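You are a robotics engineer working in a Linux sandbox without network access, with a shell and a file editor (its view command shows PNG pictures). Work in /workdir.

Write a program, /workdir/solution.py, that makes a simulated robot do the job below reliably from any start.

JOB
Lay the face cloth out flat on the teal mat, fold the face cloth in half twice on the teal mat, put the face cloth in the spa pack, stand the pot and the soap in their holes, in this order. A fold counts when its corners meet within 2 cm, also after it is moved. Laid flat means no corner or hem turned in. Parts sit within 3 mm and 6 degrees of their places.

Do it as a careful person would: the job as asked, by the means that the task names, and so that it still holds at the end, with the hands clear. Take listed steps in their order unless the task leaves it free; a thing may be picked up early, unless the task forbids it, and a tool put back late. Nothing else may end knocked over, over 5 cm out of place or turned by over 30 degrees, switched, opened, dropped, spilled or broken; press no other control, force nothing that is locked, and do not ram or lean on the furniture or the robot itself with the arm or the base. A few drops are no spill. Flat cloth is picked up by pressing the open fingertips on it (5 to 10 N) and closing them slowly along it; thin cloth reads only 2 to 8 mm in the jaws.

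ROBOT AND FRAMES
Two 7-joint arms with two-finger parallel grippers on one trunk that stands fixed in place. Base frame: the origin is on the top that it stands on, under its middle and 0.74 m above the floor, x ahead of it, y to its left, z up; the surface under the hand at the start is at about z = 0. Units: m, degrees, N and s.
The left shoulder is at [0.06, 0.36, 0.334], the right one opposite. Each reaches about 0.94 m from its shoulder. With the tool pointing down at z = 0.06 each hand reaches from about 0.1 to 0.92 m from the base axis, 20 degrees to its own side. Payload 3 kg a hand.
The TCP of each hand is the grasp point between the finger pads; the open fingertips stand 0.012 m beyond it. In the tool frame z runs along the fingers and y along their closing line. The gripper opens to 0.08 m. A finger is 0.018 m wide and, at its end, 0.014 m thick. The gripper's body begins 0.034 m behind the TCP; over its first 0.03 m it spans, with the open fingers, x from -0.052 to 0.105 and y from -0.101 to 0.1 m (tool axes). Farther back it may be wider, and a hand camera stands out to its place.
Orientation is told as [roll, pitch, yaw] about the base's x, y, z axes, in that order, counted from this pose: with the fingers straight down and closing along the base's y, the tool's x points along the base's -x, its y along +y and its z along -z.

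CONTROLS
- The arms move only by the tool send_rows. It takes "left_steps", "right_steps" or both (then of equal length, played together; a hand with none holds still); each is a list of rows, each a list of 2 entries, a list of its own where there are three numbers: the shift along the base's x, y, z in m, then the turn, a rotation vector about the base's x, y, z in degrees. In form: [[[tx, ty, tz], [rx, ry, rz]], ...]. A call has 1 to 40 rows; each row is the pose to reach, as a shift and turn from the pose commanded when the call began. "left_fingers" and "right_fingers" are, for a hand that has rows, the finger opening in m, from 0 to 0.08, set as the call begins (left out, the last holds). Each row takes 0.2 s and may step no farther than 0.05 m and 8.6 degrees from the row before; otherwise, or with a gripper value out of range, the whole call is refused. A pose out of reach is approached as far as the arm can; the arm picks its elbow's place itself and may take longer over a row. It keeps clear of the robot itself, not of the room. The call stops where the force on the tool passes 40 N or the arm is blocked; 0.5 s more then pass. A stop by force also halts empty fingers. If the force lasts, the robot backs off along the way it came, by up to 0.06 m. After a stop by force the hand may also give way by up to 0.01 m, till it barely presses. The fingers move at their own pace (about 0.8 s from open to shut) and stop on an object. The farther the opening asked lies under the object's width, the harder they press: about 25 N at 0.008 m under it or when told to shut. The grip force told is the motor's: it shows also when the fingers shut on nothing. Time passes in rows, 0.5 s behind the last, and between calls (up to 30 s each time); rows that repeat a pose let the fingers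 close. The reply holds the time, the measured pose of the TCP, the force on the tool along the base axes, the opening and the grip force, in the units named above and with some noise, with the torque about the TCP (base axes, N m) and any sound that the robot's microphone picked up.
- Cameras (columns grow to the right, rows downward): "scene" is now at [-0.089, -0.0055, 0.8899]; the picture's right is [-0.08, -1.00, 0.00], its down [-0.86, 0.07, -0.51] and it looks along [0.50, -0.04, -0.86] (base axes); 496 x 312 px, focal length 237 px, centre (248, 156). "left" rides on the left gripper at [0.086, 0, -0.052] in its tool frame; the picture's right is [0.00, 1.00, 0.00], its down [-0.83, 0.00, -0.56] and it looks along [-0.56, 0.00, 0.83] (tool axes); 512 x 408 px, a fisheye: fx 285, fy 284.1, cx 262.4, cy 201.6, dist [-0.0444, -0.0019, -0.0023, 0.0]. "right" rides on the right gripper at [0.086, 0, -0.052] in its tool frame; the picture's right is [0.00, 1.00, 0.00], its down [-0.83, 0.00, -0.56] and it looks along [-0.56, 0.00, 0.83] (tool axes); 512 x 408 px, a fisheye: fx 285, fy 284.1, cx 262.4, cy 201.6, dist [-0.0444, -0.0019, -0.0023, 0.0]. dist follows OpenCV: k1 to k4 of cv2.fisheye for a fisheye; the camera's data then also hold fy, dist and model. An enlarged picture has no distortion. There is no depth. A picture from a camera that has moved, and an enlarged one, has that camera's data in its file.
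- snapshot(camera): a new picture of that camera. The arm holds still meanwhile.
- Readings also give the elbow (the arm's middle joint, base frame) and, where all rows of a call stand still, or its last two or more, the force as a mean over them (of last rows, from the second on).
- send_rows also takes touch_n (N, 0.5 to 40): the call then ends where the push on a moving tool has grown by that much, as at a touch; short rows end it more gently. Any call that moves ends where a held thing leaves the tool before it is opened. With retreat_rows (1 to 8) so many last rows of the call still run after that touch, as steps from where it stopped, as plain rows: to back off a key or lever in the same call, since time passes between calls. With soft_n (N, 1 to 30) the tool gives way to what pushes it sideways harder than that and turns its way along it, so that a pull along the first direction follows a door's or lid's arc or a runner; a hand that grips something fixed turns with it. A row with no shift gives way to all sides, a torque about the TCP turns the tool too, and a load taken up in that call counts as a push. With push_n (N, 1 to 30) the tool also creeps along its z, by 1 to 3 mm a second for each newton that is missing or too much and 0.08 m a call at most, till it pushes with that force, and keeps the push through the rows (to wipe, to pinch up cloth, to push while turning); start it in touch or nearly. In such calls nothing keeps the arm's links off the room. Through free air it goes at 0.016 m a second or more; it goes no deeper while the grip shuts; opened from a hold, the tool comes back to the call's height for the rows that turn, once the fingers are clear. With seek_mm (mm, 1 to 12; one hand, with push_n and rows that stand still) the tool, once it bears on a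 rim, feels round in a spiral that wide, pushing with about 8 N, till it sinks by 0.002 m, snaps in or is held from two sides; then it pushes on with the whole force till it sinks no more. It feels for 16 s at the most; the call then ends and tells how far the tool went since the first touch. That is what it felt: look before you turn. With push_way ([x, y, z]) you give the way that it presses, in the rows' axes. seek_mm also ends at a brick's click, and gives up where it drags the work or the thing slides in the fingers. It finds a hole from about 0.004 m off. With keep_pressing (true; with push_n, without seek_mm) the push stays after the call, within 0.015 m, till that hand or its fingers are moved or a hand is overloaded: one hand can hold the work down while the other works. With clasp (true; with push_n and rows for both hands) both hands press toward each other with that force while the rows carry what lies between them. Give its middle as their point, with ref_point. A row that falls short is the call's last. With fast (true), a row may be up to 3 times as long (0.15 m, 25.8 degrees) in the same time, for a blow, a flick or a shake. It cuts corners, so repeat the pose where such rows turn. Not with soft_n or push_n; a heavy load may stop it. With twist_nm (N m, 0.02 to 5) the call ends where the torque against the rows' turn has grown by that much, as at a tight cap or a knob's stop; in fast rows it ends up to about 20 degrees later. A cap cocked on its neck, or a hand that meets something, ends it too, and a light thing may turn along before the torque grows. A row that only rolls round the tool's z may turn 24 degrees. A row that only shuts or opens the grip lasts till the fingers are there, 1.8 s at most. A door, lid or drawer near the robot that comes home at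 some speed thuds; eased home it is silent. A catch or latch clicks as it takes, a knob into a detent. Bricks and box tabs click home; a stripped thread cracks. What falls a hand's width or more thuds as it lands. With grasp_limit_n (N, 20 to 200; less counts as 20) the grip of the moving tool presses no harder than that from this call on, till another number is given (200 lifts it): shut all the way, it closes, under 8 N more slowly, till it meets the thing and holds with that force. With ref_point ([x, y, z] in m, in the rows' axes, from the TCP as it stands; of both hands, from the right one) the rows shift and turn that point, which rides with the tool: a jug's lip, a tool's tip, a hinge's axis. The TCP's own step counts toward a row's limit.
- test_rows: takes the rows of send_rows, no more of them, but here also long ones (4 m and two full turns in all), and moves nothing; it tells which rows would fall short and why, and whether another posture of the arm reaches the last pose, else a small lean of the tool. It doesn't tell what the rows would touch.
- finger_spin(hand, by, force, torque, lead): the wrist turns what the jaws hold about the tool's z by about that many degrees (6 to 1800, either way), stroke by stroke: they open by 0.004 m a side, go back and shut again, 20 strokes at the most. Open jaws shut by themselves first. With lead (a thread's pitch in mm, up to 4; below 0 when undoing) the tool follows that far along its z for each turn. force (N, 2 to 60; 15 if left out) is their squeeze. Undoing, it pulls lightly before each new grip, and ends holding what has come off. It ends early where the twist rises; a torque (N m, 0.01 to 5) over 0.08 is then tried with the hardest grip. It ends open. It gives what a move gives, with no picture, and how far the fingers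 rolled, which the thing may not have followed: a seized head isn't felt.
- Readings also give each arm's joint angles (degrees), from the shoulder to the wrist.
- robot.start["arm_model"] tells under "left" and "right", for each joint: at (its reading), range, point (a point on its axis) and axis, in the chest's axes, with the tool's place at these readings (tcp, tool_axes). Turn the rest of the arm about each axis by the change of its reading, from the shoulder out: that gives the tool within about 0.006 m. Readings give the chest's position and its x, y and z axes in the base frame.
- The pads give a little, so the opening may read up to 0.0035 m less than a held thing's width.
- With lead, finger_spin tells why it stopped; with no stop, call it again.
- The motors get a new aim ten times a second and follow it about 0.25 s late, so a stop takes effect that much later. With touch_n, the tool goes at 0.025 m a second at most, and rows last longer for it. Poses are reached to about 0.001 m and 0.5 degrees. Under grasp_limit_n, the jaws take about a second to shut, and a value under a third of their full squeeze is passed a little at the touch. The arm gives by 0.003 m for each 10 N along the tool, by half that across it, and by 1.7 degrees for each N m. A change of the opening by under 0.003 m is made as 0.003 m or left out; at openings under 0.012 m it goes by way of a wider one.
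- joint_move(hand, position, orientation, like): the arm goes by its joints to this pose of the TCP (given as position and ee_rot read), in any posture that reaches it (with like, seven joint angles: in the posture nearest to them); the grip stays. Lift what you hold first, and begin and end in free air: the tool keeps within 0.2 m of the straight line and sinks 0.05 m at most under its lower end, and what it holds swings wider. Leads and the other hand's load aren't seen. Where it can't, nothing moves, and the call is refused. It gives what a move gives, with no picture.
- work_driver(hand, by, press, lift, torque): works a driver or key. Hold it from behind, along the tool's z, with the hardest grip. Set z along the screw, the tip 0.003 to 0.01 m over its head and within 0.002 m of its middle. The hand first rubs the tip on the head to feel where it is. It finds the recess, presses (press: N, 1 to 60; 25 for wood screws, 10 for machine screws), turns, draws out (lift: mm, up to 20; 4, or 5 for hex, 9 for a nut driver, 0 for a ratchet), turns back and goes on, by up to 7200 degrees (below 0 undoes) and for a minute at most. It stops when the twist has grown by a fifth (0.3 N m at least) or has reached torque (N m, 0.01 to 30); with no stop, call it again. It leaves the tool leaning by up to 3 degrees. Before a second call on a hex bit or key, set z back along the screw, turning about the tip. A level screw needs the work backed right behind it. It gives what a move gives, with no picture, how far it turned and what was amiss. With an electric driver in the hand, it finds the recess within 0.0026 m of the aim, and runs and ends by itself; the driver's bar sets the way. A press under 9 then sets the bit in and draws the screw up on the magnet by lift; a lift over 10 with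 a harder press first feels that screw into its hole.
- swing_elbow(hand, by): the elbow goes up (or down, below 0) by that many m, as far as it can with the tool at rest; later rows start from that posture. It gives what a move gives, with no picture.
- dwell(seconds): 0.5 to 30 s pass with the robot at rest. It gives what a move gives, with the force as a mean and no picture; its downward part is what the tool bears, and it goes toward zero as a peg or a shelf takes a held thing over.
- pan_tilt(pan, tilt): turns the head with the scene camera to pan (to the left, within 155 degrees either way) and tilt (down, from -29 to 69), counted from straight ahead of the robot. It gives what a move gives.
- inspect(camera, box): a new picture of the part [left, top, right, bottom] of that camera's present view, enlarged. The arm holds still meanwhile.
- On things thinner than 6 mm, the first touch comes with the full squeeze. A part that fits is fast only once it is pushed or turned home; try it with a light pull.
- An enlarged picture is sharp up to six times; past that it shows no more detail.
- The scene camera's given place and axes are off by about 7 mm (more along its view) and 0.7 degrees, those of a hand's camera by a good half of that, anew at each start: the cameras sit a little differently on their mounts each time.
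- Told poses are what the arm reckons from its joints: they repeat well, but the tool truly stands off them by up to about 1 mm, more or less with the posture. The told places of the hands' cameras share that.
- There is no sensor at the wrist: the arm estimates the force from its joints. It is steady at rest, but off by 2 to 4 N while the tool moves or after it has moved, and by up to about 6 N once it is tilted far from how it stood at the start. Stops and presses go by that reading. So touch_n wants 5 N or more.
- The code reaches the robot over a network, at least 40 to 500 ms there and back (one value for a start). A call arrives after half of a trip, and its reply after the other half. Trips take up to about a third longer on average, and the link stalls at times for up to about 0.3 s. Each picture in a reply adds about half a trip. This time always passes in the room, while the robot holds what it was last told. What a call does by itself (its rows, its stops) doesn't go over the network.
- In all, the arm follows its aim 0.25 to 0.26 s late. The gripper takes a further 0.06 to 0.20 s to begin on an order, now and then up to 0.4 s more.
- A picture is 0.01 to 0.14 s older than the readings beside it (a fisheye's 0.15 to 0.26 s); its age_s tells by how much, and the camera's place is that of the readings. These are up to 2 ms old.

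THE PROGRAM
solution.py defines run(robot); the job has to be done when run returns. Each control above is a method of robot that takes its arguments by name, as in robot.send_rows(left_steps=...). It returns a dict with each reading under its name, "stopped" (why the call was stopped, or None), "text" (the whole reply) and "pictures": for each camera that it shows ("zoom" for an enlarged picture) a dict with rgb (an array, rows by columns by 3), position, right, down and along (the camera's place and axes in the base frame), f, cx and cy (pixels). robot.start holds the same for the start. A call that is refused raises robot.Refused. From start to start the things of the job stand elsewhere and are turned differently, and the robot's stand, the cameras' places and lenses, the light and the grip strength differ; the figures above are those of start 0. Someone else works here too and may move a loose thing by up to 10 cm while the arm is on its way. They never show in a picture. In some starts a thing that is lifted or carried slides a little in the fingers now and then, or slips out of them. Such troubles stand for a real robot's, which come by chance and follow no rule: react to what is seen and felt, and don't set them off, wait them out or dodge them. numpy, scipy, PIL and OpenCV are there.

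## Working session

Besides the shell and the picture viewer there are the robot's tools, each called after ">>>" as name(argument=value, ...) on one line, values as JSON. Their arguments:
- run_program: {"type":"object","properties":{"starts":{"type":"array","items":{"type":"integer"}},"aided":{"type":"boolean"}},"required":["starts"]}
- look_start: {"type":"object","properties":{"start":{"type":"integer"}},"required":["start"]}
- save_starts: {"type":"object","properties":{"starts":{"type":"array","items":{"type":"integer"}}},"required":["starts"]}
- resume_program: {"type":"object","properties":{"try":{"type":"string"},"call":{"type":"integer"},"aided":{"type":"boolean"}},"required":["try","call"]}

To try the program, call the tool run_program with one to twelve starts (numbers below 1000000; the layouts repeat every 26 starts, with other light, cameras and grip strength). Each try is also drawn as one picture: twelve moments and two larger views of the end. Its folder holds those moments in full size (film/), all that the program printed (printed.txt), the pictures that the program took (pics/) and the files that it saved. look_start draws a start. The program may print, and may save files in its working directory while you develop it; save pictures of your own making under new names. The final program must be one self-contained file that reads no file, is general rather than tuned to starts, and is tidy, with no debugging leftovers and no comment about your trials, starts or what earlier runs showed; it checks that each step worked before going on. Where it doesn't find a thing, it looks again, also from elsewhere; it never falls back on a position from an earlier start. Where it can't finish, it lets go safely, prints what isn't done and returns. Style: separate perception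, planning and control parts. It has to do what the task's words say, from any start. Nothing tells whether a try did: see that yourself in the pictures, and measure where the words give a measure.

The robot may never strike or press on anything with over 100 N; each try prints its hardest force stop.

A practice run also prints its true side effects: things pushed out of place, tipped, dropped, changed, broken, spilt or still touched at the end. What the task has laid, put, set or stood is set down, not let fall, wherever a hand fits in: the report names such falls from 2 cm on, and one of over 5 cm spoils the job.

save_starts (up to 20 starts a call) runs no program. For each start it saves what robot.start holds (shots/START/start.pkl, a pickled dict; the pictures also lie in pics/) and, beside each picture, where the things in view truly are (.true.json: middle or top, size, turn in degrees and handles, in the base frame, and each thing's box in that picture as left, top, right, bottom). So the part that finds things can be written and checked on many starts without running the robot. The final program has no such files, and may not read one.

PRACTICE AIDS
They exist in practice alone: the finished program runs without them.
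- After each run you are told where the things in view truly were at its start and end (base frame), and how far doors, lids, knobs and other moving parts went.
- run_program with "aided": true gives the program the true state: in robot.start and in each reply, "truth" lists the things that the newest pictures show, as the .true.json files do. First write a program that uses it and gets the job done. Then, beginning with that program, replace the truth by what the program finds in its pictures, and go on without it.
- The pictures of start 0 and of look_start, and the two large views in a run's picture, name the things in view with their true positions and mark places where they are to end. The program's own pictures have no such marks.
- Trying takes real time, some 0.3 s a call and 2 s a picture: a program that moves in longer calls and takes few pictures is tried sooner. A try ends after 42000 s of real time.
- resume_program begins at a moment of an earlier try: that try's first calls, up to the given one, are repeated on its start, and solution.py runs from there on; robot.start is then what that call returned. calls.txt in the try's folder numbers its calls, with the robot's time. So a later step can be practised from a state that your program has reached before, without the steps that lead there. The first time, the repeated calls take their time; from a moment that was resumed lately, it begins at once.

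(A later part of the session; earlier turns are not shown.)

```bash
cd /workdir && cat src/parts/f_job.py
```

```text
# ======================================================================================
# The job
# ======================================================================================

class ClothWork:
    """Takes the cloth from its tray to the pack."""
    LAYS = 30
    GAP_LIMITS = (0.0185, 0.0185, 0.019, 0.019, 0.0195, 0.0195, FOLD_TOLERANCE, np.inf, np.inf)

    def __init__(self, arms, lookout):
        self.arms, self.lookout = arms, lookout
        self.chance = np.random.default_rng(0)
        self.site = self.tray = self.pack = None
        self.tray_moved, self.tray_pushed = np.zeros(2), False
        self.last_held = []

    def choose_site(self):
        """A place near the mat's middle that leaves the fingers room beside the pack."""
        (x, y), self.pack = self.lookout.mat.centre, self.lookout.pack()
        beside_pack = self.pack.world(box_corners(PACK))[:, 1].min() - 0.195
        self.site = np.array([x, np.clip(beside_pack, y - 0.02, y + 0.01)])

    def see_tray(self):
        """Find the tray and note how far the last push took it; gives the cloth's outline if it is in there."""
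        before = self.tray
        self.tray, cloth = self.lookout.tray()
        if self.tray_pushed:
            self.tray_moved += self.tray.centre - before.centre
        self.tray_pushed = False
        return cloth

    def shove_tray(self, wanted, tolerance):
        """Move the tray till the shift that is still wanted is small; gives the cloth's outline if it is in there."""
        cloth = self.see_tray()
        for _ in range(3):
            shift = wanted()
            if length(shift) < tolerance:
                break
            path = shove_path(self.tray, shift)
            self.arms.visit('left', at_height(path[0], 0.065)['left'], 0.08)
            if not self.arms.feel_down(['left'], path[0]['left'][2]):
                self.tray_pushed = True
                self.lookout.last_seen['tray'] = replace(self.tray, centre=self.tray.centre + shift)
                with suppress(Setback):
                    self.arms.move(path, 0.02)
            cloth = self.see_tray()
        return cloth

    def clear_tray(self):
        return self.shove_tray(lambda: clearing_shift(self.tray, self.site), 0.011)

    def restore_tray(self):
        if length(self.tray_moved) > 0.025:
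            self.shove_tray(lambda: -self.tray_moved, 0.025)
        if length(self.tray_moved) > 0.045:
            raise Setback('the tray is not back in its place')

    def set_down(self):
        """Lay whatever the hands still hold of the cloth on the mat."""
        holding = [hand for hand in HANDS if self.arms.holds(hand)]
        if holding:
            hand, other = holding[0], HANDS[holding[0] == 'left']
            with suppress(Setback):
                self.arms.stay([other], 1, 0.05)
                self.arms.park([other])
            with suppress(Setback):
                self.drape(hand)

    def drape(self, hand):
        *lift, lay = draping_path(hand, self.arms.pose(hand), self.site)
        try:
            self.arms.carry(lift)
            self.arms.move([lay], 0.035)
        finally:
            self.let_go([hand])

    def let_go(self, hands, opening=0.05):
        self.arms.stay(hands, 1, opening)
        self.last_held = [self.arms.pose(hand)[:2] for hand in hands]

    def stretch(self, widest):
        """Draw the hands apart till the cloth between them is taut; gives the gap to keep."""
        left, right = self.arms.where(HANDS).values()
        self.arms.move([abreast((left + right)[:2] / 2, widest, left[2])], 0.005, touch_n=6)
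        return length((self.arms.pose('left') - self.arms.pose('right'))[:2]) - 0.004

    def lay(self, way, gap, inset, release):
        start, *path = laying_path(self.site, way, gap, inset, release)
        self.arms.carry([start])
        self.arms.move(path, 0.035)
        self.let_go(HANDS)

    def first_in_reach(self, paths):
        return next((path for path in paths if self.arms.can_follow(path)), None)

    def take_near_corner(self, near, far, opening):
        """The left hand takes the cloth's corner in the tray's near left angle, if it can reach it."""
        arms, tray = self.arms, self.tray
        arms.park(['right'])
        route = self.first_in_reach(arms.route({'left': pose(near, 0.02, tray.yaw + turn, pitch)})
                                    for turn, pitch in ((-90, 0), (90, 0), (-90, 20), (90, -15)))
        if route is None:
            arms.park(['left'])
            return
        arms.travel(at_height(route[-1], 0.12), opening)
        outline = cloth_in_tray(arms.look('left'), tray)
        if outline is None or length(tray_grip(tray, outline, 1) - near) > 0.025:
            raise Setback('the cloth has moved')
        arms.pinch(route[-1], opening, inward=tray.centre)
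        pulls = [[at_height(route[-1], 0.07), {'left': pose(aside_of(near, far), 0.10, tray.yaw - turn)}]
                 for turn in (110, 150, 190, 250)]
        arms.carry(self.first_in_reach(pulls) or pulls[0], 0.03)

    def take_far_corner(self, far, opening):
        arms, tray = self.arms, self.tray
        arms.travel({'right': pose(far - tray.axes[1] * 0.03, 0.16, tray.yaw + 90)}, opening)
        outline = cloth_in_tray(arms.look('right'), tray)
        if outline and length(tray_grip(tray, outline, -1) - far) < 0.04:
            far = tray_grip(tray, outline, -1)
        arms.pinch({'right': pose(far, 0, tray.yaw + 90)}, opening, inward=tray.centre)
        arms.carry([at_height(arms.where(['right']), 0.10)], 0.03)

    def lay_from_tray(self):
        """Take the two corners at the tray's left side, one after the other, and lay the cloth out."""
        outline = self.clear_tray()
        if outline is None:
            raise Setback('the cloth is not in the tray')
        near, far = tray_grip(self.tray, outline, 1), tray_grip(self.tray, outline, -1)
        self.take_near_corner(near, far, 0.036)
        self.take_far_corner(far, 0.04)
        if not self.arms.holds('left'):
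            self.set_down()
            return
        left, right = (each[:2] for each in self.arms.where(HANDS).values())
        middle, gap, line = (left + right) / 2, length(left - right), nearest_turn(heading(left - right), 150)
        self.arms.carry([abreast(middle + (0.03, 0.04), gap, 0.22, line - 15),
                         abreast(middle + (0.05, 0.08), gap, 0.34, max(90, line - 35)),
                         abreast(self.site - X * 0.14, gap, 0.34)])
        self.lay(1, self.stretch(0.29), 0.04, 0.065)

    def walls(self):
        return np.vstack([self.tray.world(box_outline(TRAY)[0]), self.pack.world(box_outline(PACK)[0])])

    def lay_again(self, outline, attempt, opening=0.036):
        """Take the cloth by what looks like a hem and lay it anew; failing that, draw it out by one corner."""
        arms = self.arms
        options = holds(outline, opening, self.walls(), self.last_held, lambda: self.chance.uniform(0, 0.3 * attempt))
        for hold in itertools.islice(options, 4 if outline.size[0] > 0.2 else 0):
            if arms.can_follow(arms.route(at_height(hold.waypoint, 0.02)) + lifting_path(hold, self.site)):
                self.last_held = [hold.left, hold.right]
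                arms.pinch(hold.waypoint, opening, inward=outline.box.centre)
                hold = replace(hold, left=arms.pose('left')[:2], right=arms.pose('right')[:2])
                arms.carry(lifting_path(hold, self.site))
                gap = length(hold.left - hold.right) if hold.is_hem else self.stretch(0.31)
                self.lay(hold.laying_way, gap, 0.003 + opening / 2, 0.05)
                return
        self.draw_out(outline)

    def draw_out(self, outline, opening=0.036):
        for spot, jaw_line in loose_spots(outline, opening, self.walls(), lambda: self.chance.uniform(0, 0.15)):
            hand = 'left' if spot[1] > self.site[1] - 0.12 else 'right'
            grip = {hand: pose(spot, 0.02, natural_yaw(hand, spot, heading(jaw_line) - 90, 180))}
            self.arms.make_way_for([hand])
            if self.arms.can_follow(self.arms.route(grip)):
                self.arms.pinch(grip, opening, inward=outline.box.centre)
                self.drape(hand)
                return
        raise Setback('the cloth lies out of reach')

    def lies_on_site(self, corners):
        frame = square_frame(corners)
        return abs(frame.yaw) < 20 and all(self.lookout.mat.covers(corner, (MAT, MAT)) for corner in corners)

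    def flatten(self, outline):
        """Lay the cloth out till it is seen to lie flat on the mat; gives its outline and corners."""
        areas = []
        for attempt in itertools.count():
            corners = outline and flat_corners(outline, 0.004 * (attempt > 3))
            if corners is not None and self.lies_on_site(corners):
                return outline, corners
            if attempt == self.LAYS:
                raise Setback('the cloth does not lie flat')
            areas.append(outline.area / CLOTH ** 2 if outline else 0)
            try:
                if outline is None or self.tray.covers(outline.box.centre, TRAY):
                    self.lay_from_tray()
                elif has_stalled(areas):
                    areas.clear()
                    self.draw_out(outline)
                else:
                    self.lay_again(outline, attempt)
            except Setback:
                self.set_down()
            outline = self.lookout.cloth(self.site)[0]

    def fold_once(self, outline, corners, frame):
        """Fold the flat cloth in half; gives the frame in which the strip should then lie."""
        grip, lift, lay = first_fold(outline, corners, frame, self.site)
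        strip = Frame(self.site, 180 * round(frame.yaw / 180))
        self.arms.pinch(grip, 0.04)
        self.arms.carry(lift, 0.03)
        self.arms.move(lay, 0.025)
        self.let_go(HANDS)
        self.arms.shift(HANDS, raised(-0.05 * strip.axes[0], 0.002))
        return strip

    def fold_twice(self, place, side):
        """Check the first fold and make the second; gives the frame in which the square should then lie."""
        for opening in (0.052, 0.06):
            strip = self.lookout.strip(place)
            check_strip(strip)
            self.arms.park(['right'])
            grip, path = second_fold(strip, side, opening)
            try:
                self.arms.pinch(grip, opening, 10, least=0.0068)
            except Setback:
                continue
            self.arms.move(path, 0.02)
            self.let_go(['left'], opening + 0.018)
            return Frame(strip.frame.world((0, -side * 0.085)), strip.frame.yaw)
        raise Setback('the fingers do not catch both layers of the strip')

    def smooth(self, square, side):
        above, down, along, up = smoothing_path(square, side)
        self.arms.travel(above, 0.04)
        self.arms.move([down], 0.012)
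        self.arms.move([along], 0.005)
        self.arms.move([up])

    def settle(self, place, side, limit):
        """Stroke the square smooth till its corners are seen to meet; gives its frame and the gap that is left."""
        for strokes_left in (2, 1, 0):
            square = self.lookout.square(place)
            check_square(square)
            gap = np.inf if square.is_curled() else self.lookout.corners(square, -side).gap_on_mat()
            if gap < min(limit, FOLD_TOLERANCE) or not strokes_left:
                break
            self.smooth(square, side)
            place = square.frame
        if gap > limit:
            raise Setback('the corners do not meet after the second fold')
        return square.frame, gap

    def stow(self, place, side):
        """Take the square into the pack; gives the frame in which it should then lie."""
        self.pack = self.lookout.pack()
        bay = bay_frame(self.pack)
        grip, peel = stowing_grip(self.lookout.square(place), side)
        over, *draw = stowing_path(bay, side)
        self.arms.pinch(grip, 0.08, 12, least=0.012)
        self.arms.carry([*peel, over], 0.035)
        self.arms.move(draw, 0.015)
        self.arms.unpinch('left', 0.06, -0.012 * bay.axes[0])
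        return Frame(bay.centre, bay.yaw + side * 90, BAY_FLOOR)

    def check_stowed(self, place, side, limit):
        """The square must lie in the bay and still be folded; gives the gap between its corners."""
        self.pack = self.lookout.pack()
        square = self.lookout.square(place)
        check_square(square)
        check_in_bay(square, self.pack)
        gap = self.lookout.corners(square, -side).gap_in_pack()
        if gap > limit:
            raise Setback('the corners do not meet in the pack')
        return gap

    def carry_out(self):
        """Flatten, fold, fold and stow; whatever comes out badly sends the cloth back to the first step.

        The first rounds leave a margin for errors of sight, and the last ones keep the folds as they come.
        """
        self.choose_site()
        trouble = None
        for limit in self.GAP_LIMITS:
            outline, corners = self.flatten(trouble and self.lookout.cloth(self.site)[0])
            frame, side = folding_order(outline, corners)
            try:
                place = self.fold_twice(self.fold_once(outline, corners, frame), side)
                place, gap = self.settle(place, side, limit)
                gap = max(gap, self.check_stowed(self.stow(place, side), side, limit))
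            except Setback as setback:
                trouble = setback
                self.set_down()
                continue
            if gap > FOLD_TOLERANCE:
                print('Not done: the cloth is in the pack, but its corners are not seen to meet within 2 cm')
            return
        raise trouble


class PartWork:
    """Stands the pot or the soap in its hole."""
    TRIES = 6

    def __init__(self, arms, lookout, part):
        self.arms, self.lookout, self.part = arms, lookout, part
        self.pack = None

    def obstacles(self):
        points = [self.pack.world(box_outline(PACK)[0])]
        if self.part is POT:
            with suppress(Setback):
                points.append(self.lookout.part(SOAP).world(SOAP.outline()[0]))
        return np.vstack(points)

    def choose_grasp(self, frame, obstacles, opening):
        liked = seating_yaw(self.pack, self.part)
        for hand in HANDS:
            self.arms.make_way_for([hand])
            for yaw in grasping_yaws(hand, self.part, frame, obstacles, opening, liked):
                first, *rest = grasping_path(hand, frame, yaw)
                if self.arms.can_follow(self.arms.route(first) + rest):
                    return hand, yaw
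        raise Setback(f'the {self.part.name} is out of reach')

    def pick(self, hand, frame, yaw, opening):
        """Grasp the part; gives how it is seen to sit in the fingers."""
        arms, part = self.arms, self.part
        arms.travel(grasping_path(hand, frame, yaw)[0])
        frame, share = fit_part([arms.look(hand)], part, frame)
        if not part.is_round:
            yaw = nearest_turn(frame.yaw - 90, yaw, 180)
        arms.move(grasping_path(hand, frame, yaw)[1:2], opening=opening)
        again, share_again = fit_part([arms.look(hand)], part, frame)
        if min(share, share_again) < 0.45 or length(again.centre - frame.centre) > 0.006:
            raise Setback(f'the {part.name} has moved')
        arms.feel_down([hand], frame.z + GRIP_HEIGHT)
        if arms.pose(hand)[2] > frame.z + GRIP_HEIGHT + 0.005:
            raise Setback(f'the fingers do not fit round the {part.name}')
        arms.stay([hand], 3, 0, grasp_limit_n=20)
        if abs(arms.width(hand) - part.size[0]) > 0.004:
            self.let_go(hand)
            raise Setback(f'the fingers missed the {part.name}')
        return self.lookout.held(hand, part)

    def sink(self):
        """Lower the part till it bears on something; gives how far it then stands above the hole's floor."""
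        seated = HOLE_FLOOR + GRIP_HEIGHT
        self.arms.feel_down(['left'], seated - 0.002)
        return self.arms.pose('left')[2] - seated

    def rub_in(self):
        """Press the part down and move it to and fro along the jaws, so that an end on the rim slips off."""
        here = self.arms.pose('left')
        self.arms.send(solo('left', *[here + (*unit(here[3]) * shift, 0, 0, 0, 0)
                                      for shift in (0, 0.002, 0.004, 0.002, -0.001, -0.004, -0.002, 0)]), push_n=6)

    def insert(self, grasped):
        arms, part = self.arms, self.part
        here, yaw = arms.pose('left'), seating_yaw(self.pack, part)
        places = way_to_hole(self.pack, part, here[:2])
        arms.carry(carrying_path('left', places, here[3], yaw), 0.03)
        held = self.lookout.held('left', part)
        slide = 0.0 if held is None or grasped is None else held[0] - grasped[0]
        goal = places[-1] - unit(yaw) * slide * (abs(slide) > 0.0025)
        arms.move(solo('left', pose(goal, 0.06, yaw)), 0.01)
        proud = self.sink()
        if proud > 0.009:
            arms.stay(['left'], 3, push_n=8, seek_mm=5)
            proud = self.sink()
        if proud > 0.003:
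            self.rub_in()
            proud = self.sink()
        if proud > 0.009:
            raise Setback(f'the {part.name} does not go into its hole')
        self.let_go('left')

    def let_go(self, hand):
        self.arms.stay([hand], 3, min(self.arms.width(hand) + 0.008, 0.08))
        self.arms.rise([hand], 0.04)
        self.lookout.last_seen[self.part.name] = Frame(self.arms.pose(hand)[:2])

    def set_on_mat(self, hand):
        """Set the held part down where the left hand takes it with ease."""
        here, handy = self.arms.pose(hand), self.lookout.mat.world((-0.08, 0.08))
        places = [here[:2], handy]
        if self.pack.covers(here[:2], PACK):
            places[1:] = way_to_hole(self.pack, self.part, handy)[-2::-1]
        try:
            self.arms.carry(carrying_path(hand, places, here[3], heading(handy - SHOULDER[hand])), 0.03)
        finally:
            self.arms.feel_down([hand], GRIP_HEIGHT - 0.005)
            self.let_go(hand)

    def is_seated(self):
        """Whether the part is seen at its hole and its top is felt to be as low as it belongs."""
        arms, part, pack = self.arms, self.part, self.pack
        hole, yaw = pack.world(part.hole), seating_yaw(pack, part)
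        frame, share = fit_part([self.lookout.close_up(hole, yaw)], part, Frame(hole, pack.yaw, HOLE_FLOOR))
        if share < 0.4 or length(frame.centre - hole) > 0.008:
            return False
        top = HOLE_FLOOR + part.height + FINGERTIP
        arms.move(solo('left', pose(hole, top + 0.025, yaw)), opening=0)
        touched = arms.feel_down(['left'], top - 0.004)
        felt = arms.pose('left')[2]
        arms.rise(['left'], 0.04)
        return touched and felt < top + 0.003

    def attempt(self):
        """One go at bringing the part home; tells whether it sits in its hole afterwards."""
        part = self.part
        self.pack = self.lookout.pack()
        obstacles, frame = self.obstacles(), self.lookout.part(part)
        at_hole = length(frame.centre - self.pack.world(part.hole)) < 0.008
        if at_hole and self.is_seated():
            return True
        if not at_hole:
            self.pack = self.lookout.hole(self.pack, part)
        in_pack = self.pack.covers(frame.centre, PACK)
        frame = replace(frame, z=max(frame.z, HOLE_FLOOR) if in_pack else 0.0)
        opening = part.size[0] + (0.01 if in_pack else 0.018)
        hand, yaw = self.choose_grasp(frame, obstacles, opening)
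        grasped = self.pick(hand, frame, yaw, opening)
        if hand == 'right' or at_hole:
            self.set_on_mat(hand)
            return False
        self.insert(grasped)
        return self.is_seated()

    def carry_out(self):
        trouble = Setback(f'the {self.part.name} does not sit in its hole')
        for _ in range(self.TRIES):
            try:
                if self.attempt():
                    return
            except Setback as setback:
                trouble = setback
                for hand in filter(self.arms.holds, HANDS):
                    with suppress(Setback):
                        self.set_on_mat(hand)
        raise trouble


def work_through(*steps):
    """Do the steps in their order; where one fails, stop and tell what is left undone."""
    for index, (name, step) in enumerate(steps):
        try:
            step()
        except Exception as trouble:
            print(f'Not done: {name} ({trouble})', *(f'Not done: {later}' for later, _ in steps[index + 1:]), sep='\n')
            return


def run(robot):
    arms = Arms(robot)
    lookout = Lookout(arms)
    cloth = ClothWork(arms, lookout)
    work_through(('find the mat', lookout.survey),
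                 ('lay out, fold and stow the cloth', cloth.carry_out),
                 ('stand the pot in its hole', PartWork(arms, lookout, POT).carry_out),
                 ('stand the soap in its hole', PartWork(arms, lookout, SOAP).carry_out))
    work_through(('put the tray back', cloth.restore_tray))
    work_through(('take the hands clear', arms.park))
```

```bash
cd /workdir && cat src/parts/z_dev.py src/x38.py tools/ed.py; cat tools/dry.py | head -120
```

```text
# ---- development wrapper (not part of the program) ----
import os, pickle, time, traceback
DEV = dict(n=0, rec=[], tag='', truth={}, log=open('log.txt', 'w'), arms=None, start=int(os.getcwd().split('start')[-1]))
def say(*a):
    t = DEV['arms'].state['t'] if DEV['arms'] else 0
    DEV['log'].write(f"{DEV['n']:4d} {t:6.1f} " + ' '.join(str(x) for x in a) + '\n'); DEV['log'].flush()
def mm(v): return np.round(np.asarray(v, float) * 1000).astype(int).tolist()
def true(name, key='centre'): return next((t for t in DEV['truth'] if t['name'] == name and key in t), None)
def cloth_truth():
    t = true('face cloth')
    if not t: return ''
    c = np.array(t['own_corners']); xy = c[:, :2]
    far = max(length(a - b) for a in xy for b in xy)
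    if t['lies_open'] > 0.65: d = 'sides %s mid %s' % (mm([length(xy[i] - xy[i - 1]) for i in range(4)]), mm(xy.mean(0)))
    elif far > 0.1: d = 'c0-c3 %s c1-c2 %s' % (mm(c[0] - c[3]), mm(c[1] - c[2]))
    else: d = 'x %s y %s z %s SPREAD %d' % (mm(xy[:, 0] - xy[:, 0].mean()), mm(xy[:, 1] - xy[:, 1].mean()), mm(c[:, 2]), round(far * 1000))
    return 'TRUE open %.2f top %d %s' % (t['lies_open'], t['top_z'] * 1000, d)
_call = Arms.call
def call(self, control, **kw):
    DEV['arms'] = self; DEV['n'] += 1
    r = _call(self, control, **kw)
    if r.get('pictures'):
        DEV['truth'] = r.get('truth') or []
        cam = kw.get('camera')
        DEV['rec'].append(dict(n=DEV['n'], t=self.state['t'], control=control, camera=cam, tag=DEV['tag'], truth=DEV['truth'], width=self.width('left'),
                               pose=self.pose(cam) if cam in HANDS else None))
    for l in r['text'].split('\n'):
        if l and not l.startswith(('t:', 'left_', 'right_', 'left j', 'right j', 'chest', 'head', 'truth', 'stops so far', 'every row')) and 'changed by as much' not in l and control not in ('snapshot', 'inspect'):
            say('   TXT', control, l[:170])
    return r
Arms.call = call
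_init = Setback.__init__
_print = print
def print(*a, **k): _print(*a, **k); say('PRINT', *a); e = traceback.format_exc(); 'Setback' in e.split('\n')[-2] or say('ERROR', e)
def _sinit(self, *a): _init(self, *a); say('SETBACK', *a)
Setback.__init__ = _sinit
def dump():
    pickle.dump(dict(rec=DEV['rec'], notes=DEV.get('notes', []), cams={k: (c.cast, c.mount) for k, c in DEV['arms'].cameras.items()}), open('rec.pkl', 'wb'))
def wrap(cls, name, after=None, tag=False):
    f = getattr(cls, name)
    def g(self, *a, **k):
        if tag: DEV['tag'] = name; say('>>', name)
        r = f(self, *a, **k)
        if after:
            try: after(self, r, *a, **k)
            except Setback: raise
            except Exception: say('DEVERR', traceback.format_exc())
        return r
    setattr(cls, name, g)
def fr(f): return '%s %.1f z%.1f' % (np.round(f.centre * 1000, 1).tolist(), f.yaw, f.z * 1000)
def tr(name):
    t = true(name); return 'TRUE %s %s tilt %s foot %s' % (mm(t['centre'][:2]), t['yaw'], t['tilt'], t['foot_top_z'][0]) if t else ''
FULL = {'pot': 'night cream pot', 'soap': 'boxed soap'}
def zoom(view, cam, point, half):
    px = view.project(raised(point + box_corners((2 * half, 2 * half)), 0.012)); lo, hi = px.min(0), px.max(0)
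    box = [int(max(lo[0], 0)), int(max(lo[1], 0)), int(min(hi[0], 511)), int(min(hi[1], 407))]
    if box[2] - box[0] > 20 and box[3] - box[1] > 20: DEV['arms'].call('inspect', camera=cam, box=box)
def stack_text(s): return 'size %s area %.3f at %s' % (mm(s.outline.size), s.outline.area / 0.09, fr(s.frame))
def after_cloth(self, r, *a):
    o = r[0]
    say('cloth area %.3f' % (o.area / 0.09), 'corners', [(mm(c.point), round(c.angle)) for c in o.corners], 'flat' if flat_corners(o) is not None else '', cloth_truth()); dump()
def after_square(self, s, guess):
    say('stack', 5 if guess.z else 4, stack_text(s), 'CURLED' if s.is_curled() else '', cloth_truth())
    if true('face cloth'): log_square('pack' if guess.z else 'mat', s.frame, DEV['side'])
    dump()
def after_strip(self, s, *a):
    say('RES fold1', stack_text(s), 'w', mm([s.extent(0, 1, l) + s.extent(0, -1, l) for l in (0.12, -0.12)]), cloth_truth())
    if true('face cloth'): log_strip('final', s.frame, DEV['side'])
def after_pinch(self, r, grip, *a, **k):
    say('pinch', *['%s %s w%.1f g%.0f' % (h[0], mm(self.pose(h)[:3]), self.width(h) * 1000, self.state[h + '_grip_force']) for h in grip])
wrap(Lookout, 'survey', lambda s, r: say('mat', fr(s.mat), true('teal mat', 'top')), True)
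wrap(Lookout, 'pack', lambda s, r: say('pack', fr(r), tr('spa pack')))
wrap(Lookout, 'hole', lambda s, r, p, part: say('hole', fr(r), 'same' if r is p else '', tr('spa pack')))
wrap(Lookout, 'tray', lambda s, r: say('tray', fr(r[0]), bool(r[1]), tr('face cloth tray')))
wrap(Lookout, 'part', lambda s, r, p: say(p.name, fr(r), tr(FULL[p.name])))
wrap(Lookout, 'held', lambda s, r, h, p: say('held', None if r is None else np.round(r * 1000, 1), 'tcp', np.round(s.arms.pose(h)[:4] * [1000, 1000, 1000, 1], 1).tolist(), tr(FULL[p.name])))
def after_corners(self, r, stack, side):
    hands = {"left": side}
    DEV.setdefault('notes', []).append(dict(n=DEV['n'], kind='corners', count=4, centre=stack.frame.centre, yaw=stack.frame.yaw, top=stack.top, hands=dict(hands), tips={h: stack.frame.world(stack.tip(s)) for h, s in hands.items()}, order=DEV.get('order'), layers=DEV.get('layers'))); dump()
wrap(Lookout, 'corners', after_corners)
wrap(Lookout, 'cloth', after_cloth); wrap(Lookout, 'square', after_square); wrap(Lookout, 'strip', after_strip); wrap(Arms, 'pinch', after_pinch)
wrap(Arms, 'feel_down', lambda s, r, hands, floor: DEV['tag'] in ('insert', 'is_seated', 'pick') and say('felt', r, round(s.pose(hands[0])[2] * 1000, 1), 'torque', s.state[hands[0] + '_torque']))
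wrap(Arms, 'gather', lambda s, r, hands, p: say('gather', *['%s %s w%.1f g%.0f' % (h[0], mm(s.pose(h)[:3]), s.width(h) * 1000, s.state[h + '_grip_force']) for h in hands]))
wrap(Arms, 'carry', lambda s, r, path, *a: say('carried', *['%s w%.1f g%.0f' % (h[0], s.width(h) * 1000, s.state[h + '_grip_force']) for h in path[0]]))
for _n in ('lay_from_tray', 'lay_again', 'draw_out', 'drape', 'restore_tray'): wrap(ClothWork, _n, None, True)
wrap(ClothWork, 'stretch', lambda s, r, w: say('stretched', mm(r)))
wrap(ClothWork, 'flatten', lambda s, r, *a: say('RES flat', cloth_truth()))
_order = folding_order
def folding_order(outline, corners):
    frame, side = _order(outline, corners); DEV['side'] = side; way = int(np.sign(frame.axes[0][0]))
    if true('face cloth'):
        name, best = note_class(way); DEV['layers'] = DEV['order'][::side]; say('CLASS', name, 'side', side, 'way', way, 'layers', DEV['layers'], 'warp', mm(warp(outline, corners)))
    return frame, side
for _n in ('fold_once', 'fold_twice', 'smooth', 'stow'): wrap(ClothWork, _n, None, True)
wrap(ClothWork, 'check_stowed', lambda s, r, *a: say('RES ACCEPTED', tr('spa pack')))
for _n in ('gap_on_mat', 'gap_in_pack'): wrap(Corners, _n, lambda s, r: say('GAP %.1f' % (r * 1000), 'heights', sorted(round(float(k[2]) * 1000, 1) for k in s.standing_out)))
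wrap(PartWork, 'set_on_mat', None, True); wrap(PartWork, 'rub_in', lambda s, r: say('rubbed')); wrap(Arms, 'unwind', None, True); wrap(PartWork, 'pick', None, True); wrap(PartWork, 'insert', None, True)
def after_seated(s, r):
    t, p = true(FULL[s.part.name]), true('spa pack')
    say('RES seated', s.part.name, r, tr(FULL[s.part.name]), t and p and np.round((Frame(np.array(p['centre'][:2]), p['yaw']).local(t['centre'][:2]) - s.part.hole) * 1000, 1)); dump()
wrap(PartWork, 'is_seated', after_seated, True)


# ---- experiment helpers ----
def own():
    t = true('face cloth')
    if not t: raise Setback('no truth')
    return np.array(t['own_corners'])
def offsets(frame, side):
    q = own()[DEV['layers']]; d = (q[:, :2] - q[1, :2]) @ frame.axes.T * (1, -side)
    return q, d, max(length(a - b) for a in d for b in d)
def log_square(tag, frame, side):
    q, d, S = offsets(frame, side)
    say('LAY %-7s top %2d at %s x %s u %s z %s S %d' % (tag, true('face cloth')['top_z'] * 1000, mm(frame.local(q[1, :2]) * (1, -side)), mm(d[:, 0]), mm(d[:, 1]), mm(q[:, 2]), round(S * 1000)))
    return S
def log_strip(tag, frame, side):
    br, tr, tl, bl = own()[DEV['order']][:, :2]; M = frame.axes; e = {1: M @ (bl - tl), -1: M @ (br - tr)}
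    say('STR %-22s %s top %2d side %d bottom %s moving %s still %s' % (tag, ''.join(map(str, DEV['order'])), true('face cloth')['top_z'] * 1000, side, mm(frame.local((bl + br) / 2) * (1, side)), mm(e[side] * (1, side)), mm(e[-side] * (1, side))))
    return e[side] * (1, side), e[-side] * (1, side)
def note_class(way):
    c = own(); d = (c[:, :2] - c[:, :2].mean(0)) * way; f = lambda a, b: int(np.argmax(d @ (a, b)))
    order = DEV['order'] = [f(-1, -1), f(1, -1), f(1, 1), f(-1, 1)]; name = ''.join(map(str, order))
    return name, (1 if name in ('1230', '3012', '3210', '1032') else -1)
_run = run
def run(robot):
    t0 = time.time()
    try: _run(robot)
    except Exception: say('ERROR', traceback.format_exc()); raise
    finally:
        say('END real %d s' % (time.time() - t0))
        if DEV['arms']: dump()


# ---- experiment 38 ----
class Late(Exception): pass
_check, _again, _part = ClothWork.check_stowed, Lookout.cloth, PartWork.carry_out
def check(self, *a):
    gap = _check(self, *a)
    if self.arms.state['t'] < 380 and DEV['start'] % 3: raise Setback('forced redo')
    return gap
def cloth(self, near):
    if self.arms.state['t'] > 800 and DEV['tag'] != 'fold_once': raise Late('out of time')
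    return _again(self, near)
def part(self):
    if self.arms.state['t'] > 900: raise Late('out of time')
    _part(self)
ClothWork.check_stowed, Lookout.cloth, PartWork.carry_out = check, cloth, part
P = '/workdir/src/parts/'
def sub(name, old, new):
    s = open(P + name).read(); assert s.count(old) == 1, (name, old, s.count(old)); open(P + name, 'w').write(s.replace(old, new))
def between(name, first, last, new):
    s = open(P + name).read(); a = s.index(first); b = s.index(last, a) if last else len(s); open(P + name, 'w').write(s[:a] + new + s[b:])
"""Dry run of solution.py against a fake robot with a crude renderer (catches python errors and refused rows)."""
import sys,os,pickle,json,runpy,numpy as np,cv2
from scipy.spatial.transform import Rotation as Rot
st=sys.argv[1]; FAIL=float(os.environ.get('FAIL',0)); rng=np.random.default_rng(int(os.environ.get('SEED',0)))
U=lambda a:np.array([np.cos(np.radians(a)),np.sin(np.radians(a))])
CAM=np.array([[0,1,0],[-0.829,0,-0.559],[-0.559,0,0.829]]); DOWN=np.diag([-1.,1,-1]); H=('left','right')
def loc(P,c,yaw): d=P-c; return d@U(yaw),d@U(yaw+90)
def box(P,c,yaw,sx,sy): a,b=loc(P,c,yaw); return (abs(a)<sx/2)&(abs(b)<sy/2)
class Fake:
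    class Refused(Exception): pass
    def __init__(s):
        s.start=pickle.load(open('/workdir/shots/%d/start.pkl'%(int(st)%26),'rb'))
        T=json.load(open('/workdir/shots/%d/pics/000_scene.true.json'%(int(st)%26)))['things']
        g=lambda n,k='centre':next(([np.array(t[k][:2]),t.get('yaw',0),0.0] for t in T if t['name']==n and k in t),None)
        s.mat=g('teal mat','top'); s.tray=g('face cloth tray') or [g('face cloth')[0],90,0]; s.pack=g('spa pack'); s.pot=g('night cream pot'); s.soap=g('boxed soap')
        s.cloth=['tray']; s.held={}; s.s=dict(s.start,stopped=None,text='',pictures={}); s.n=0; s.rays={}; s.w={}
    def shape(s):
        k=s.cloth[0]
        if k=='tray': return s.tray[0],s.tray[1],0.17,0.195,0.02
        return (s.cloth[1],s.cloth[2])+{'curl':(.23,.3,.005),'flat':(.298,.3,.005),'strip':(.148,.305,.008),'square':(.155,.16,.02)}[k]
    def render(s,p):
        h,w=p['rgb'].shape[:2]; key=(w,p['f'])
        if key not in s.rays:
            u,v=np.meshgrid(np.arange(w)+.5-p['cx'],np.arange(h)+.5-p['cy']); x,y=u/p['f'],v/p.get('fy',p['f'])
            if p.get('model')=='fisheye':
                td=np.hypot(x,y)+1e-9; t=td.copy()
                for _ in range(8): t=td/(1+sum(k*t**(2*i+2) for i,k in enumerate(p['dist'])))
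                s.rays[key]=np.stack([np.sin(t)*x/td,np.sin(t)*y/td,np.cos(t)],-1)
            else: s.rays[key]=np.stack([x,y,np.ones_like(x)],-1)
        D=s.rays[key]@np.array([p['right'],p['down'],p['along']]); o=np.array(p['position']); S=(D[...,:2]/np.maximum(-D[...,2:],1e-3)).astype(np.float32)
        im=np.full((h,w,3),150.); P=lambda z:o[:2]+S*(o[2]-z)
        im[box(P(0),s.mat[0],0,.39,.39)]=(40,95,100); L=[]
        pc,py=s.pack[:2]; hp=pc+U(py)*.1033-U(py+90)*.0516; hs=pc+U(py)*.1033+U(py+90)*.036
        holes=lambda Q:(np.linalg.norm(Q-hp,axis=-1)<.0195)|box(Q,hs,py,.037,.089)
        L+=[(.004,lambda Q:box(Q,pc,py,.286,.212),(215,210,200)),(.002,lambda Q:box(Q,*s.tray[:2],.19,.21),(150,148,145))]
        for z in(.008,.012,.017,.022): L.append((z,lambda Q:box(Q,pc+U(py)*.103,py,.074,.2)&~holes(Q),(30,75,80)))
        for z in(0,.007,.014,.021,.028,.035): L.append((z,lambda Q:box(Q,pc,py,.286,.212)&~box(Q,pc,py,.276,.202),(70,105,55)))
        L.append((.039,lambda Q:box(Q,*s.tray[:2],.19,.21)&~box(Q,*s.tray[:2],.182,.202),(225,222,220)))
        if 'cloth' not in s.held.values() or s.cloth[0]=='tray': c=s.shape(); L.append((c[4],lambda Q:box(Q,*c[:4]),(200,130,140)))
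        for dz in(0,.008,.016,.023,.027,.032): L.append((s.pot[2]+dz,lambda Q:np.linalg.norm(Q-s.pot[0],axis=-1)<.0175,(50,50,110) if dz>.02 else (220,220,220)))
        for dz in(0,.004,.009,.013,.018,.022,.027): L.append((s.soap[2]+dz,lambda Q:box(Q,*s.soap[:2],.033,.085),(200,165,60)))
        for z,f,col in sorted(L,key=lambda l:l[0]): im[f(P(z))]=col
        return cv2.GaussianBlur(im,(0,0),0.6).astype(np.uint8)
    def snapshot(s,camera):
        s.n+=1; p=dict(s.start['pictures'][camera])
        if camera in H:
            T=Rot.from_euler('xyz',s.s[camera+'_ee_rot'],degrees=True).as_matrix()@DOWN; A=CAM@T.T
            p.update(position=np.array(s.s[camera+'_position'])+T@[.086,0,-.052],right=A[0],down=A[1],along=A[2])
        p['rgb']=s.render(p)
        if os.environ.get('SAVE'): cv2.imwrite('%03d.png'%s.n,p['rgb'][...,::-1])
        c=s.shape(); k=s.cloth[0]; L={'strip':[(.07,-.15),(.08,-.152),(.08,.148),(.07,.15)],'square':[(.07,-.07),(.08,-.07),(.08,-.09),(.07,-.07)]}.get(k,[(-.15,-.15),(.15,-.15),(.15,.15),(-.15,.15)])
        T=[dict(name='face cloth',centre=[*c[0],0],own_corners=[[*(c[0]+l),.005] for l in L],top_z=.02,lies_open={'strip':.5,'square':.28}.get(k,1))]
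        return dict(s.s,pictures={camera:p},stopped=None,truth=T)
    def inspect(s,camera,box):
        assert all(isinstance(b,int) for b in box) and box[0]<box[2] and box[1]<box[3]
        r=s.snapshot(camera); return dict(r,pictures={'zoom':r['pictures'][camera]})
    def test_rows(s,**k): json.dumps(k); s.n+=1; return dict(stopped=None,text='left hand would fall short' if rng.random()<FAIL else 'every row is in reach',pictures={})
    def send_rows(s,**k):
        s.n+=1; s.s=dict(s.s,stopped=None); L=set(); json.dumps(k); rel=[]
        for h in H:
            if h+'_steps' not in k: assert h+'_fingers' not in k; continue
            R=k[h+'_steps']; assert 1<=len(R)<=40; L.add(len(R)); p,q=np.zeros(3),Rot.identity(); p0=np.array(s.s[h+'_position'])
            f=k.get(h+'_fingers')
            if f is not None:
                s.last=f or getattr(s,'last',.08)
                assert 0<=f<=0.08; s.s[h+'_width']=f; s.s[h+'_grip_force']=20 if f==0 else 0
                if f>0 and h in s.held: rel.append((h,s.held.pop(h),p0))
                if f==0 and h in s.held: s.s[h+'_width']=s.w[h]
                elif f==0 and p0[2]<0.045 and rng.random()>FAIL:
                    n=next((n for n in('pot','soap') if np.linalg.norm(getattr(s,n)[0]-p0[:2])<.01),'cloth'); s.held[h]=n
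                    s.s[h+'_width']={'pot':.0336,'soap':.0326}.get(n) or {'strip':.009 if s.last>.045 else .004,'square':.016 if s.last>.065 else .009}.get(s.cloth[0],.004); s.w=dict(getattr(s,'w',{}),**{h:s.s[h+'_width']}); s.at=p0
            for a,b in R:
                b=Rot.from_rotvec(b,degrees=True); assert np.linalg.norm(a-p)<=0.05 and np.degrees((b*q.inv()).magnitude())<=8.6,(a,p); p,q=np.array(a),b
            p1=p+p0
            if 'touch_n' in k and h not in s.held:
                for n,ht in(('pot',.032),('soap',.027)):
                    t=getattr(s,n)
                    if s.s[h+'_width']<.01 and np.linalg.norm(t[0]-p1[:2])<.01 and p1[2]<t[2]+ht+.012: p1[2]=t[2]+ht+.012; s.s['stopped']='touch'
            if abs(p0[2]-.028)<.002 and abs(p1[2]-.028)<.002 and len(R)>2 and h not in s.held and f is None and np.linalg.norm(p)>.005: s.tray[0]=s.tray[0]+np.array(R[-2][0][:2])-R[0][0][:2]
            assert p1[2]>0.008,p1
            s.s[h+'_position']=list(p1); e=(q*Rot.from_euler('xyz',s.s[h+'_ee_rot'],degrees=True)).as_euler('xyz',degrees=True); s.s[h+'_ee_rot']=list(e)
            if s.held.get(h) in('pot','soap'):
                setattr(s,s.held[h],[p1[:2],e[2]+90,max(p1[2]-.0275,0)])
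                if rng.random()<FAIL/2: getattr(s,s.held.pop(h))[2]=0; s.s[h+'_width']=0; s.s['stopped']='the held thing left the tool'
            elif h in s.held and rng.random()<FAIL/8: s.held.pop(h); s.s[h+'_width']=0; s.s['stopped']='the held thing left the tool'; s.cloth=['curl',s.mat[0],20]
        for h,n,p0 in rel[:1]:
            if n!='cloth': getattr(s,n)[2]=.008 if box(p0[:2],*s.pack[:2],.28,.21) else 0; continue
            c=s.cloth; site=np.array([.5,s.mat[0][1]+.005])
            if np.linalg.norm(p0-s.at)<.01 or (len(rel)==2 and c[0]=='strip' and np.linalg.norm(p0[:2]-s.at[:2])<.3 and p0[2]<.03): continue
            if c[0]=='square' and s.w[h]<.012: s.cloth=['strip',site+[.015,0],0] if abs(p0[1]-site[1])>.085 and p0[2]<.026 else c; continue
            if c[0]=='square' and p0[1]<s.mat[0][1]+.19 and p0[2]<.035: s.cloth=['square',p0[:2],0]; continue
            if len(rel)==2: s.cloth=['curl',site,0] if c[0]=='tray' else ['strip',site+[.015,0],0] if c[0]=='flat' and p0[2]<.03 else ['flat',site,2]
            elif c[0]=='strip' and p0[2]<.048 and n=='cloth': s.cloth=['square',c[1]-[0,.075],0]
            elif c[0]=='square' and p0[1]>s.mat[0][1]+.19: s.cloth=['square',s.pack[0]-U(s.pack[1])*.038,s.pack[1]-90]
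            else: s.cloth=['curl',site,35]
        assert len(L)==1; s.s['t']+=0.2*L.pop()+0.7
        return s.s
    def __getattr__(s,n):
        assert n in('pan_tilt','dwell','swing_elbow','joint_move'),n
        return lambda **k: s.s
os.makedirs('/tmp/dry_start'+st,exist_ok=True); os.chdir('/tmp/dry_start'+st)
f=Fake(); runpy.run_path('/workdir/solution.py')['run'](f); print('dry ok',f.n,round(f.s['t']),file=sys.stderr)
```

```bash
cd /workdir && ls runs | tail -12; ls runs/038* | head -20; for d in runs/038*/start*; do echo == $d; grep -E "RES fold1|STR final|LAY |GAP|ACCEPTED|forced" $d/log.txt | cut -c1-170; done | head -230
```

```text
038_start209
038_start210
038_start211
038_start212
038_start213
038_start214
038_start215
038_start216
038_start217
038_start218
038_start220
044_start218
runs/038_start208:
calls.txt
film.png
log.txt
printed.txt
rec.pkl
solution.py

runs/038_start209:
calls.txt
film.png
log.txt
printed.txt
rec.pkl
solution.py

runs/038_start210:
calls.txt
film.png
log.txt
== runs/038*/start*grep: runs/038*/start*/log.txt: No such file or directory
```

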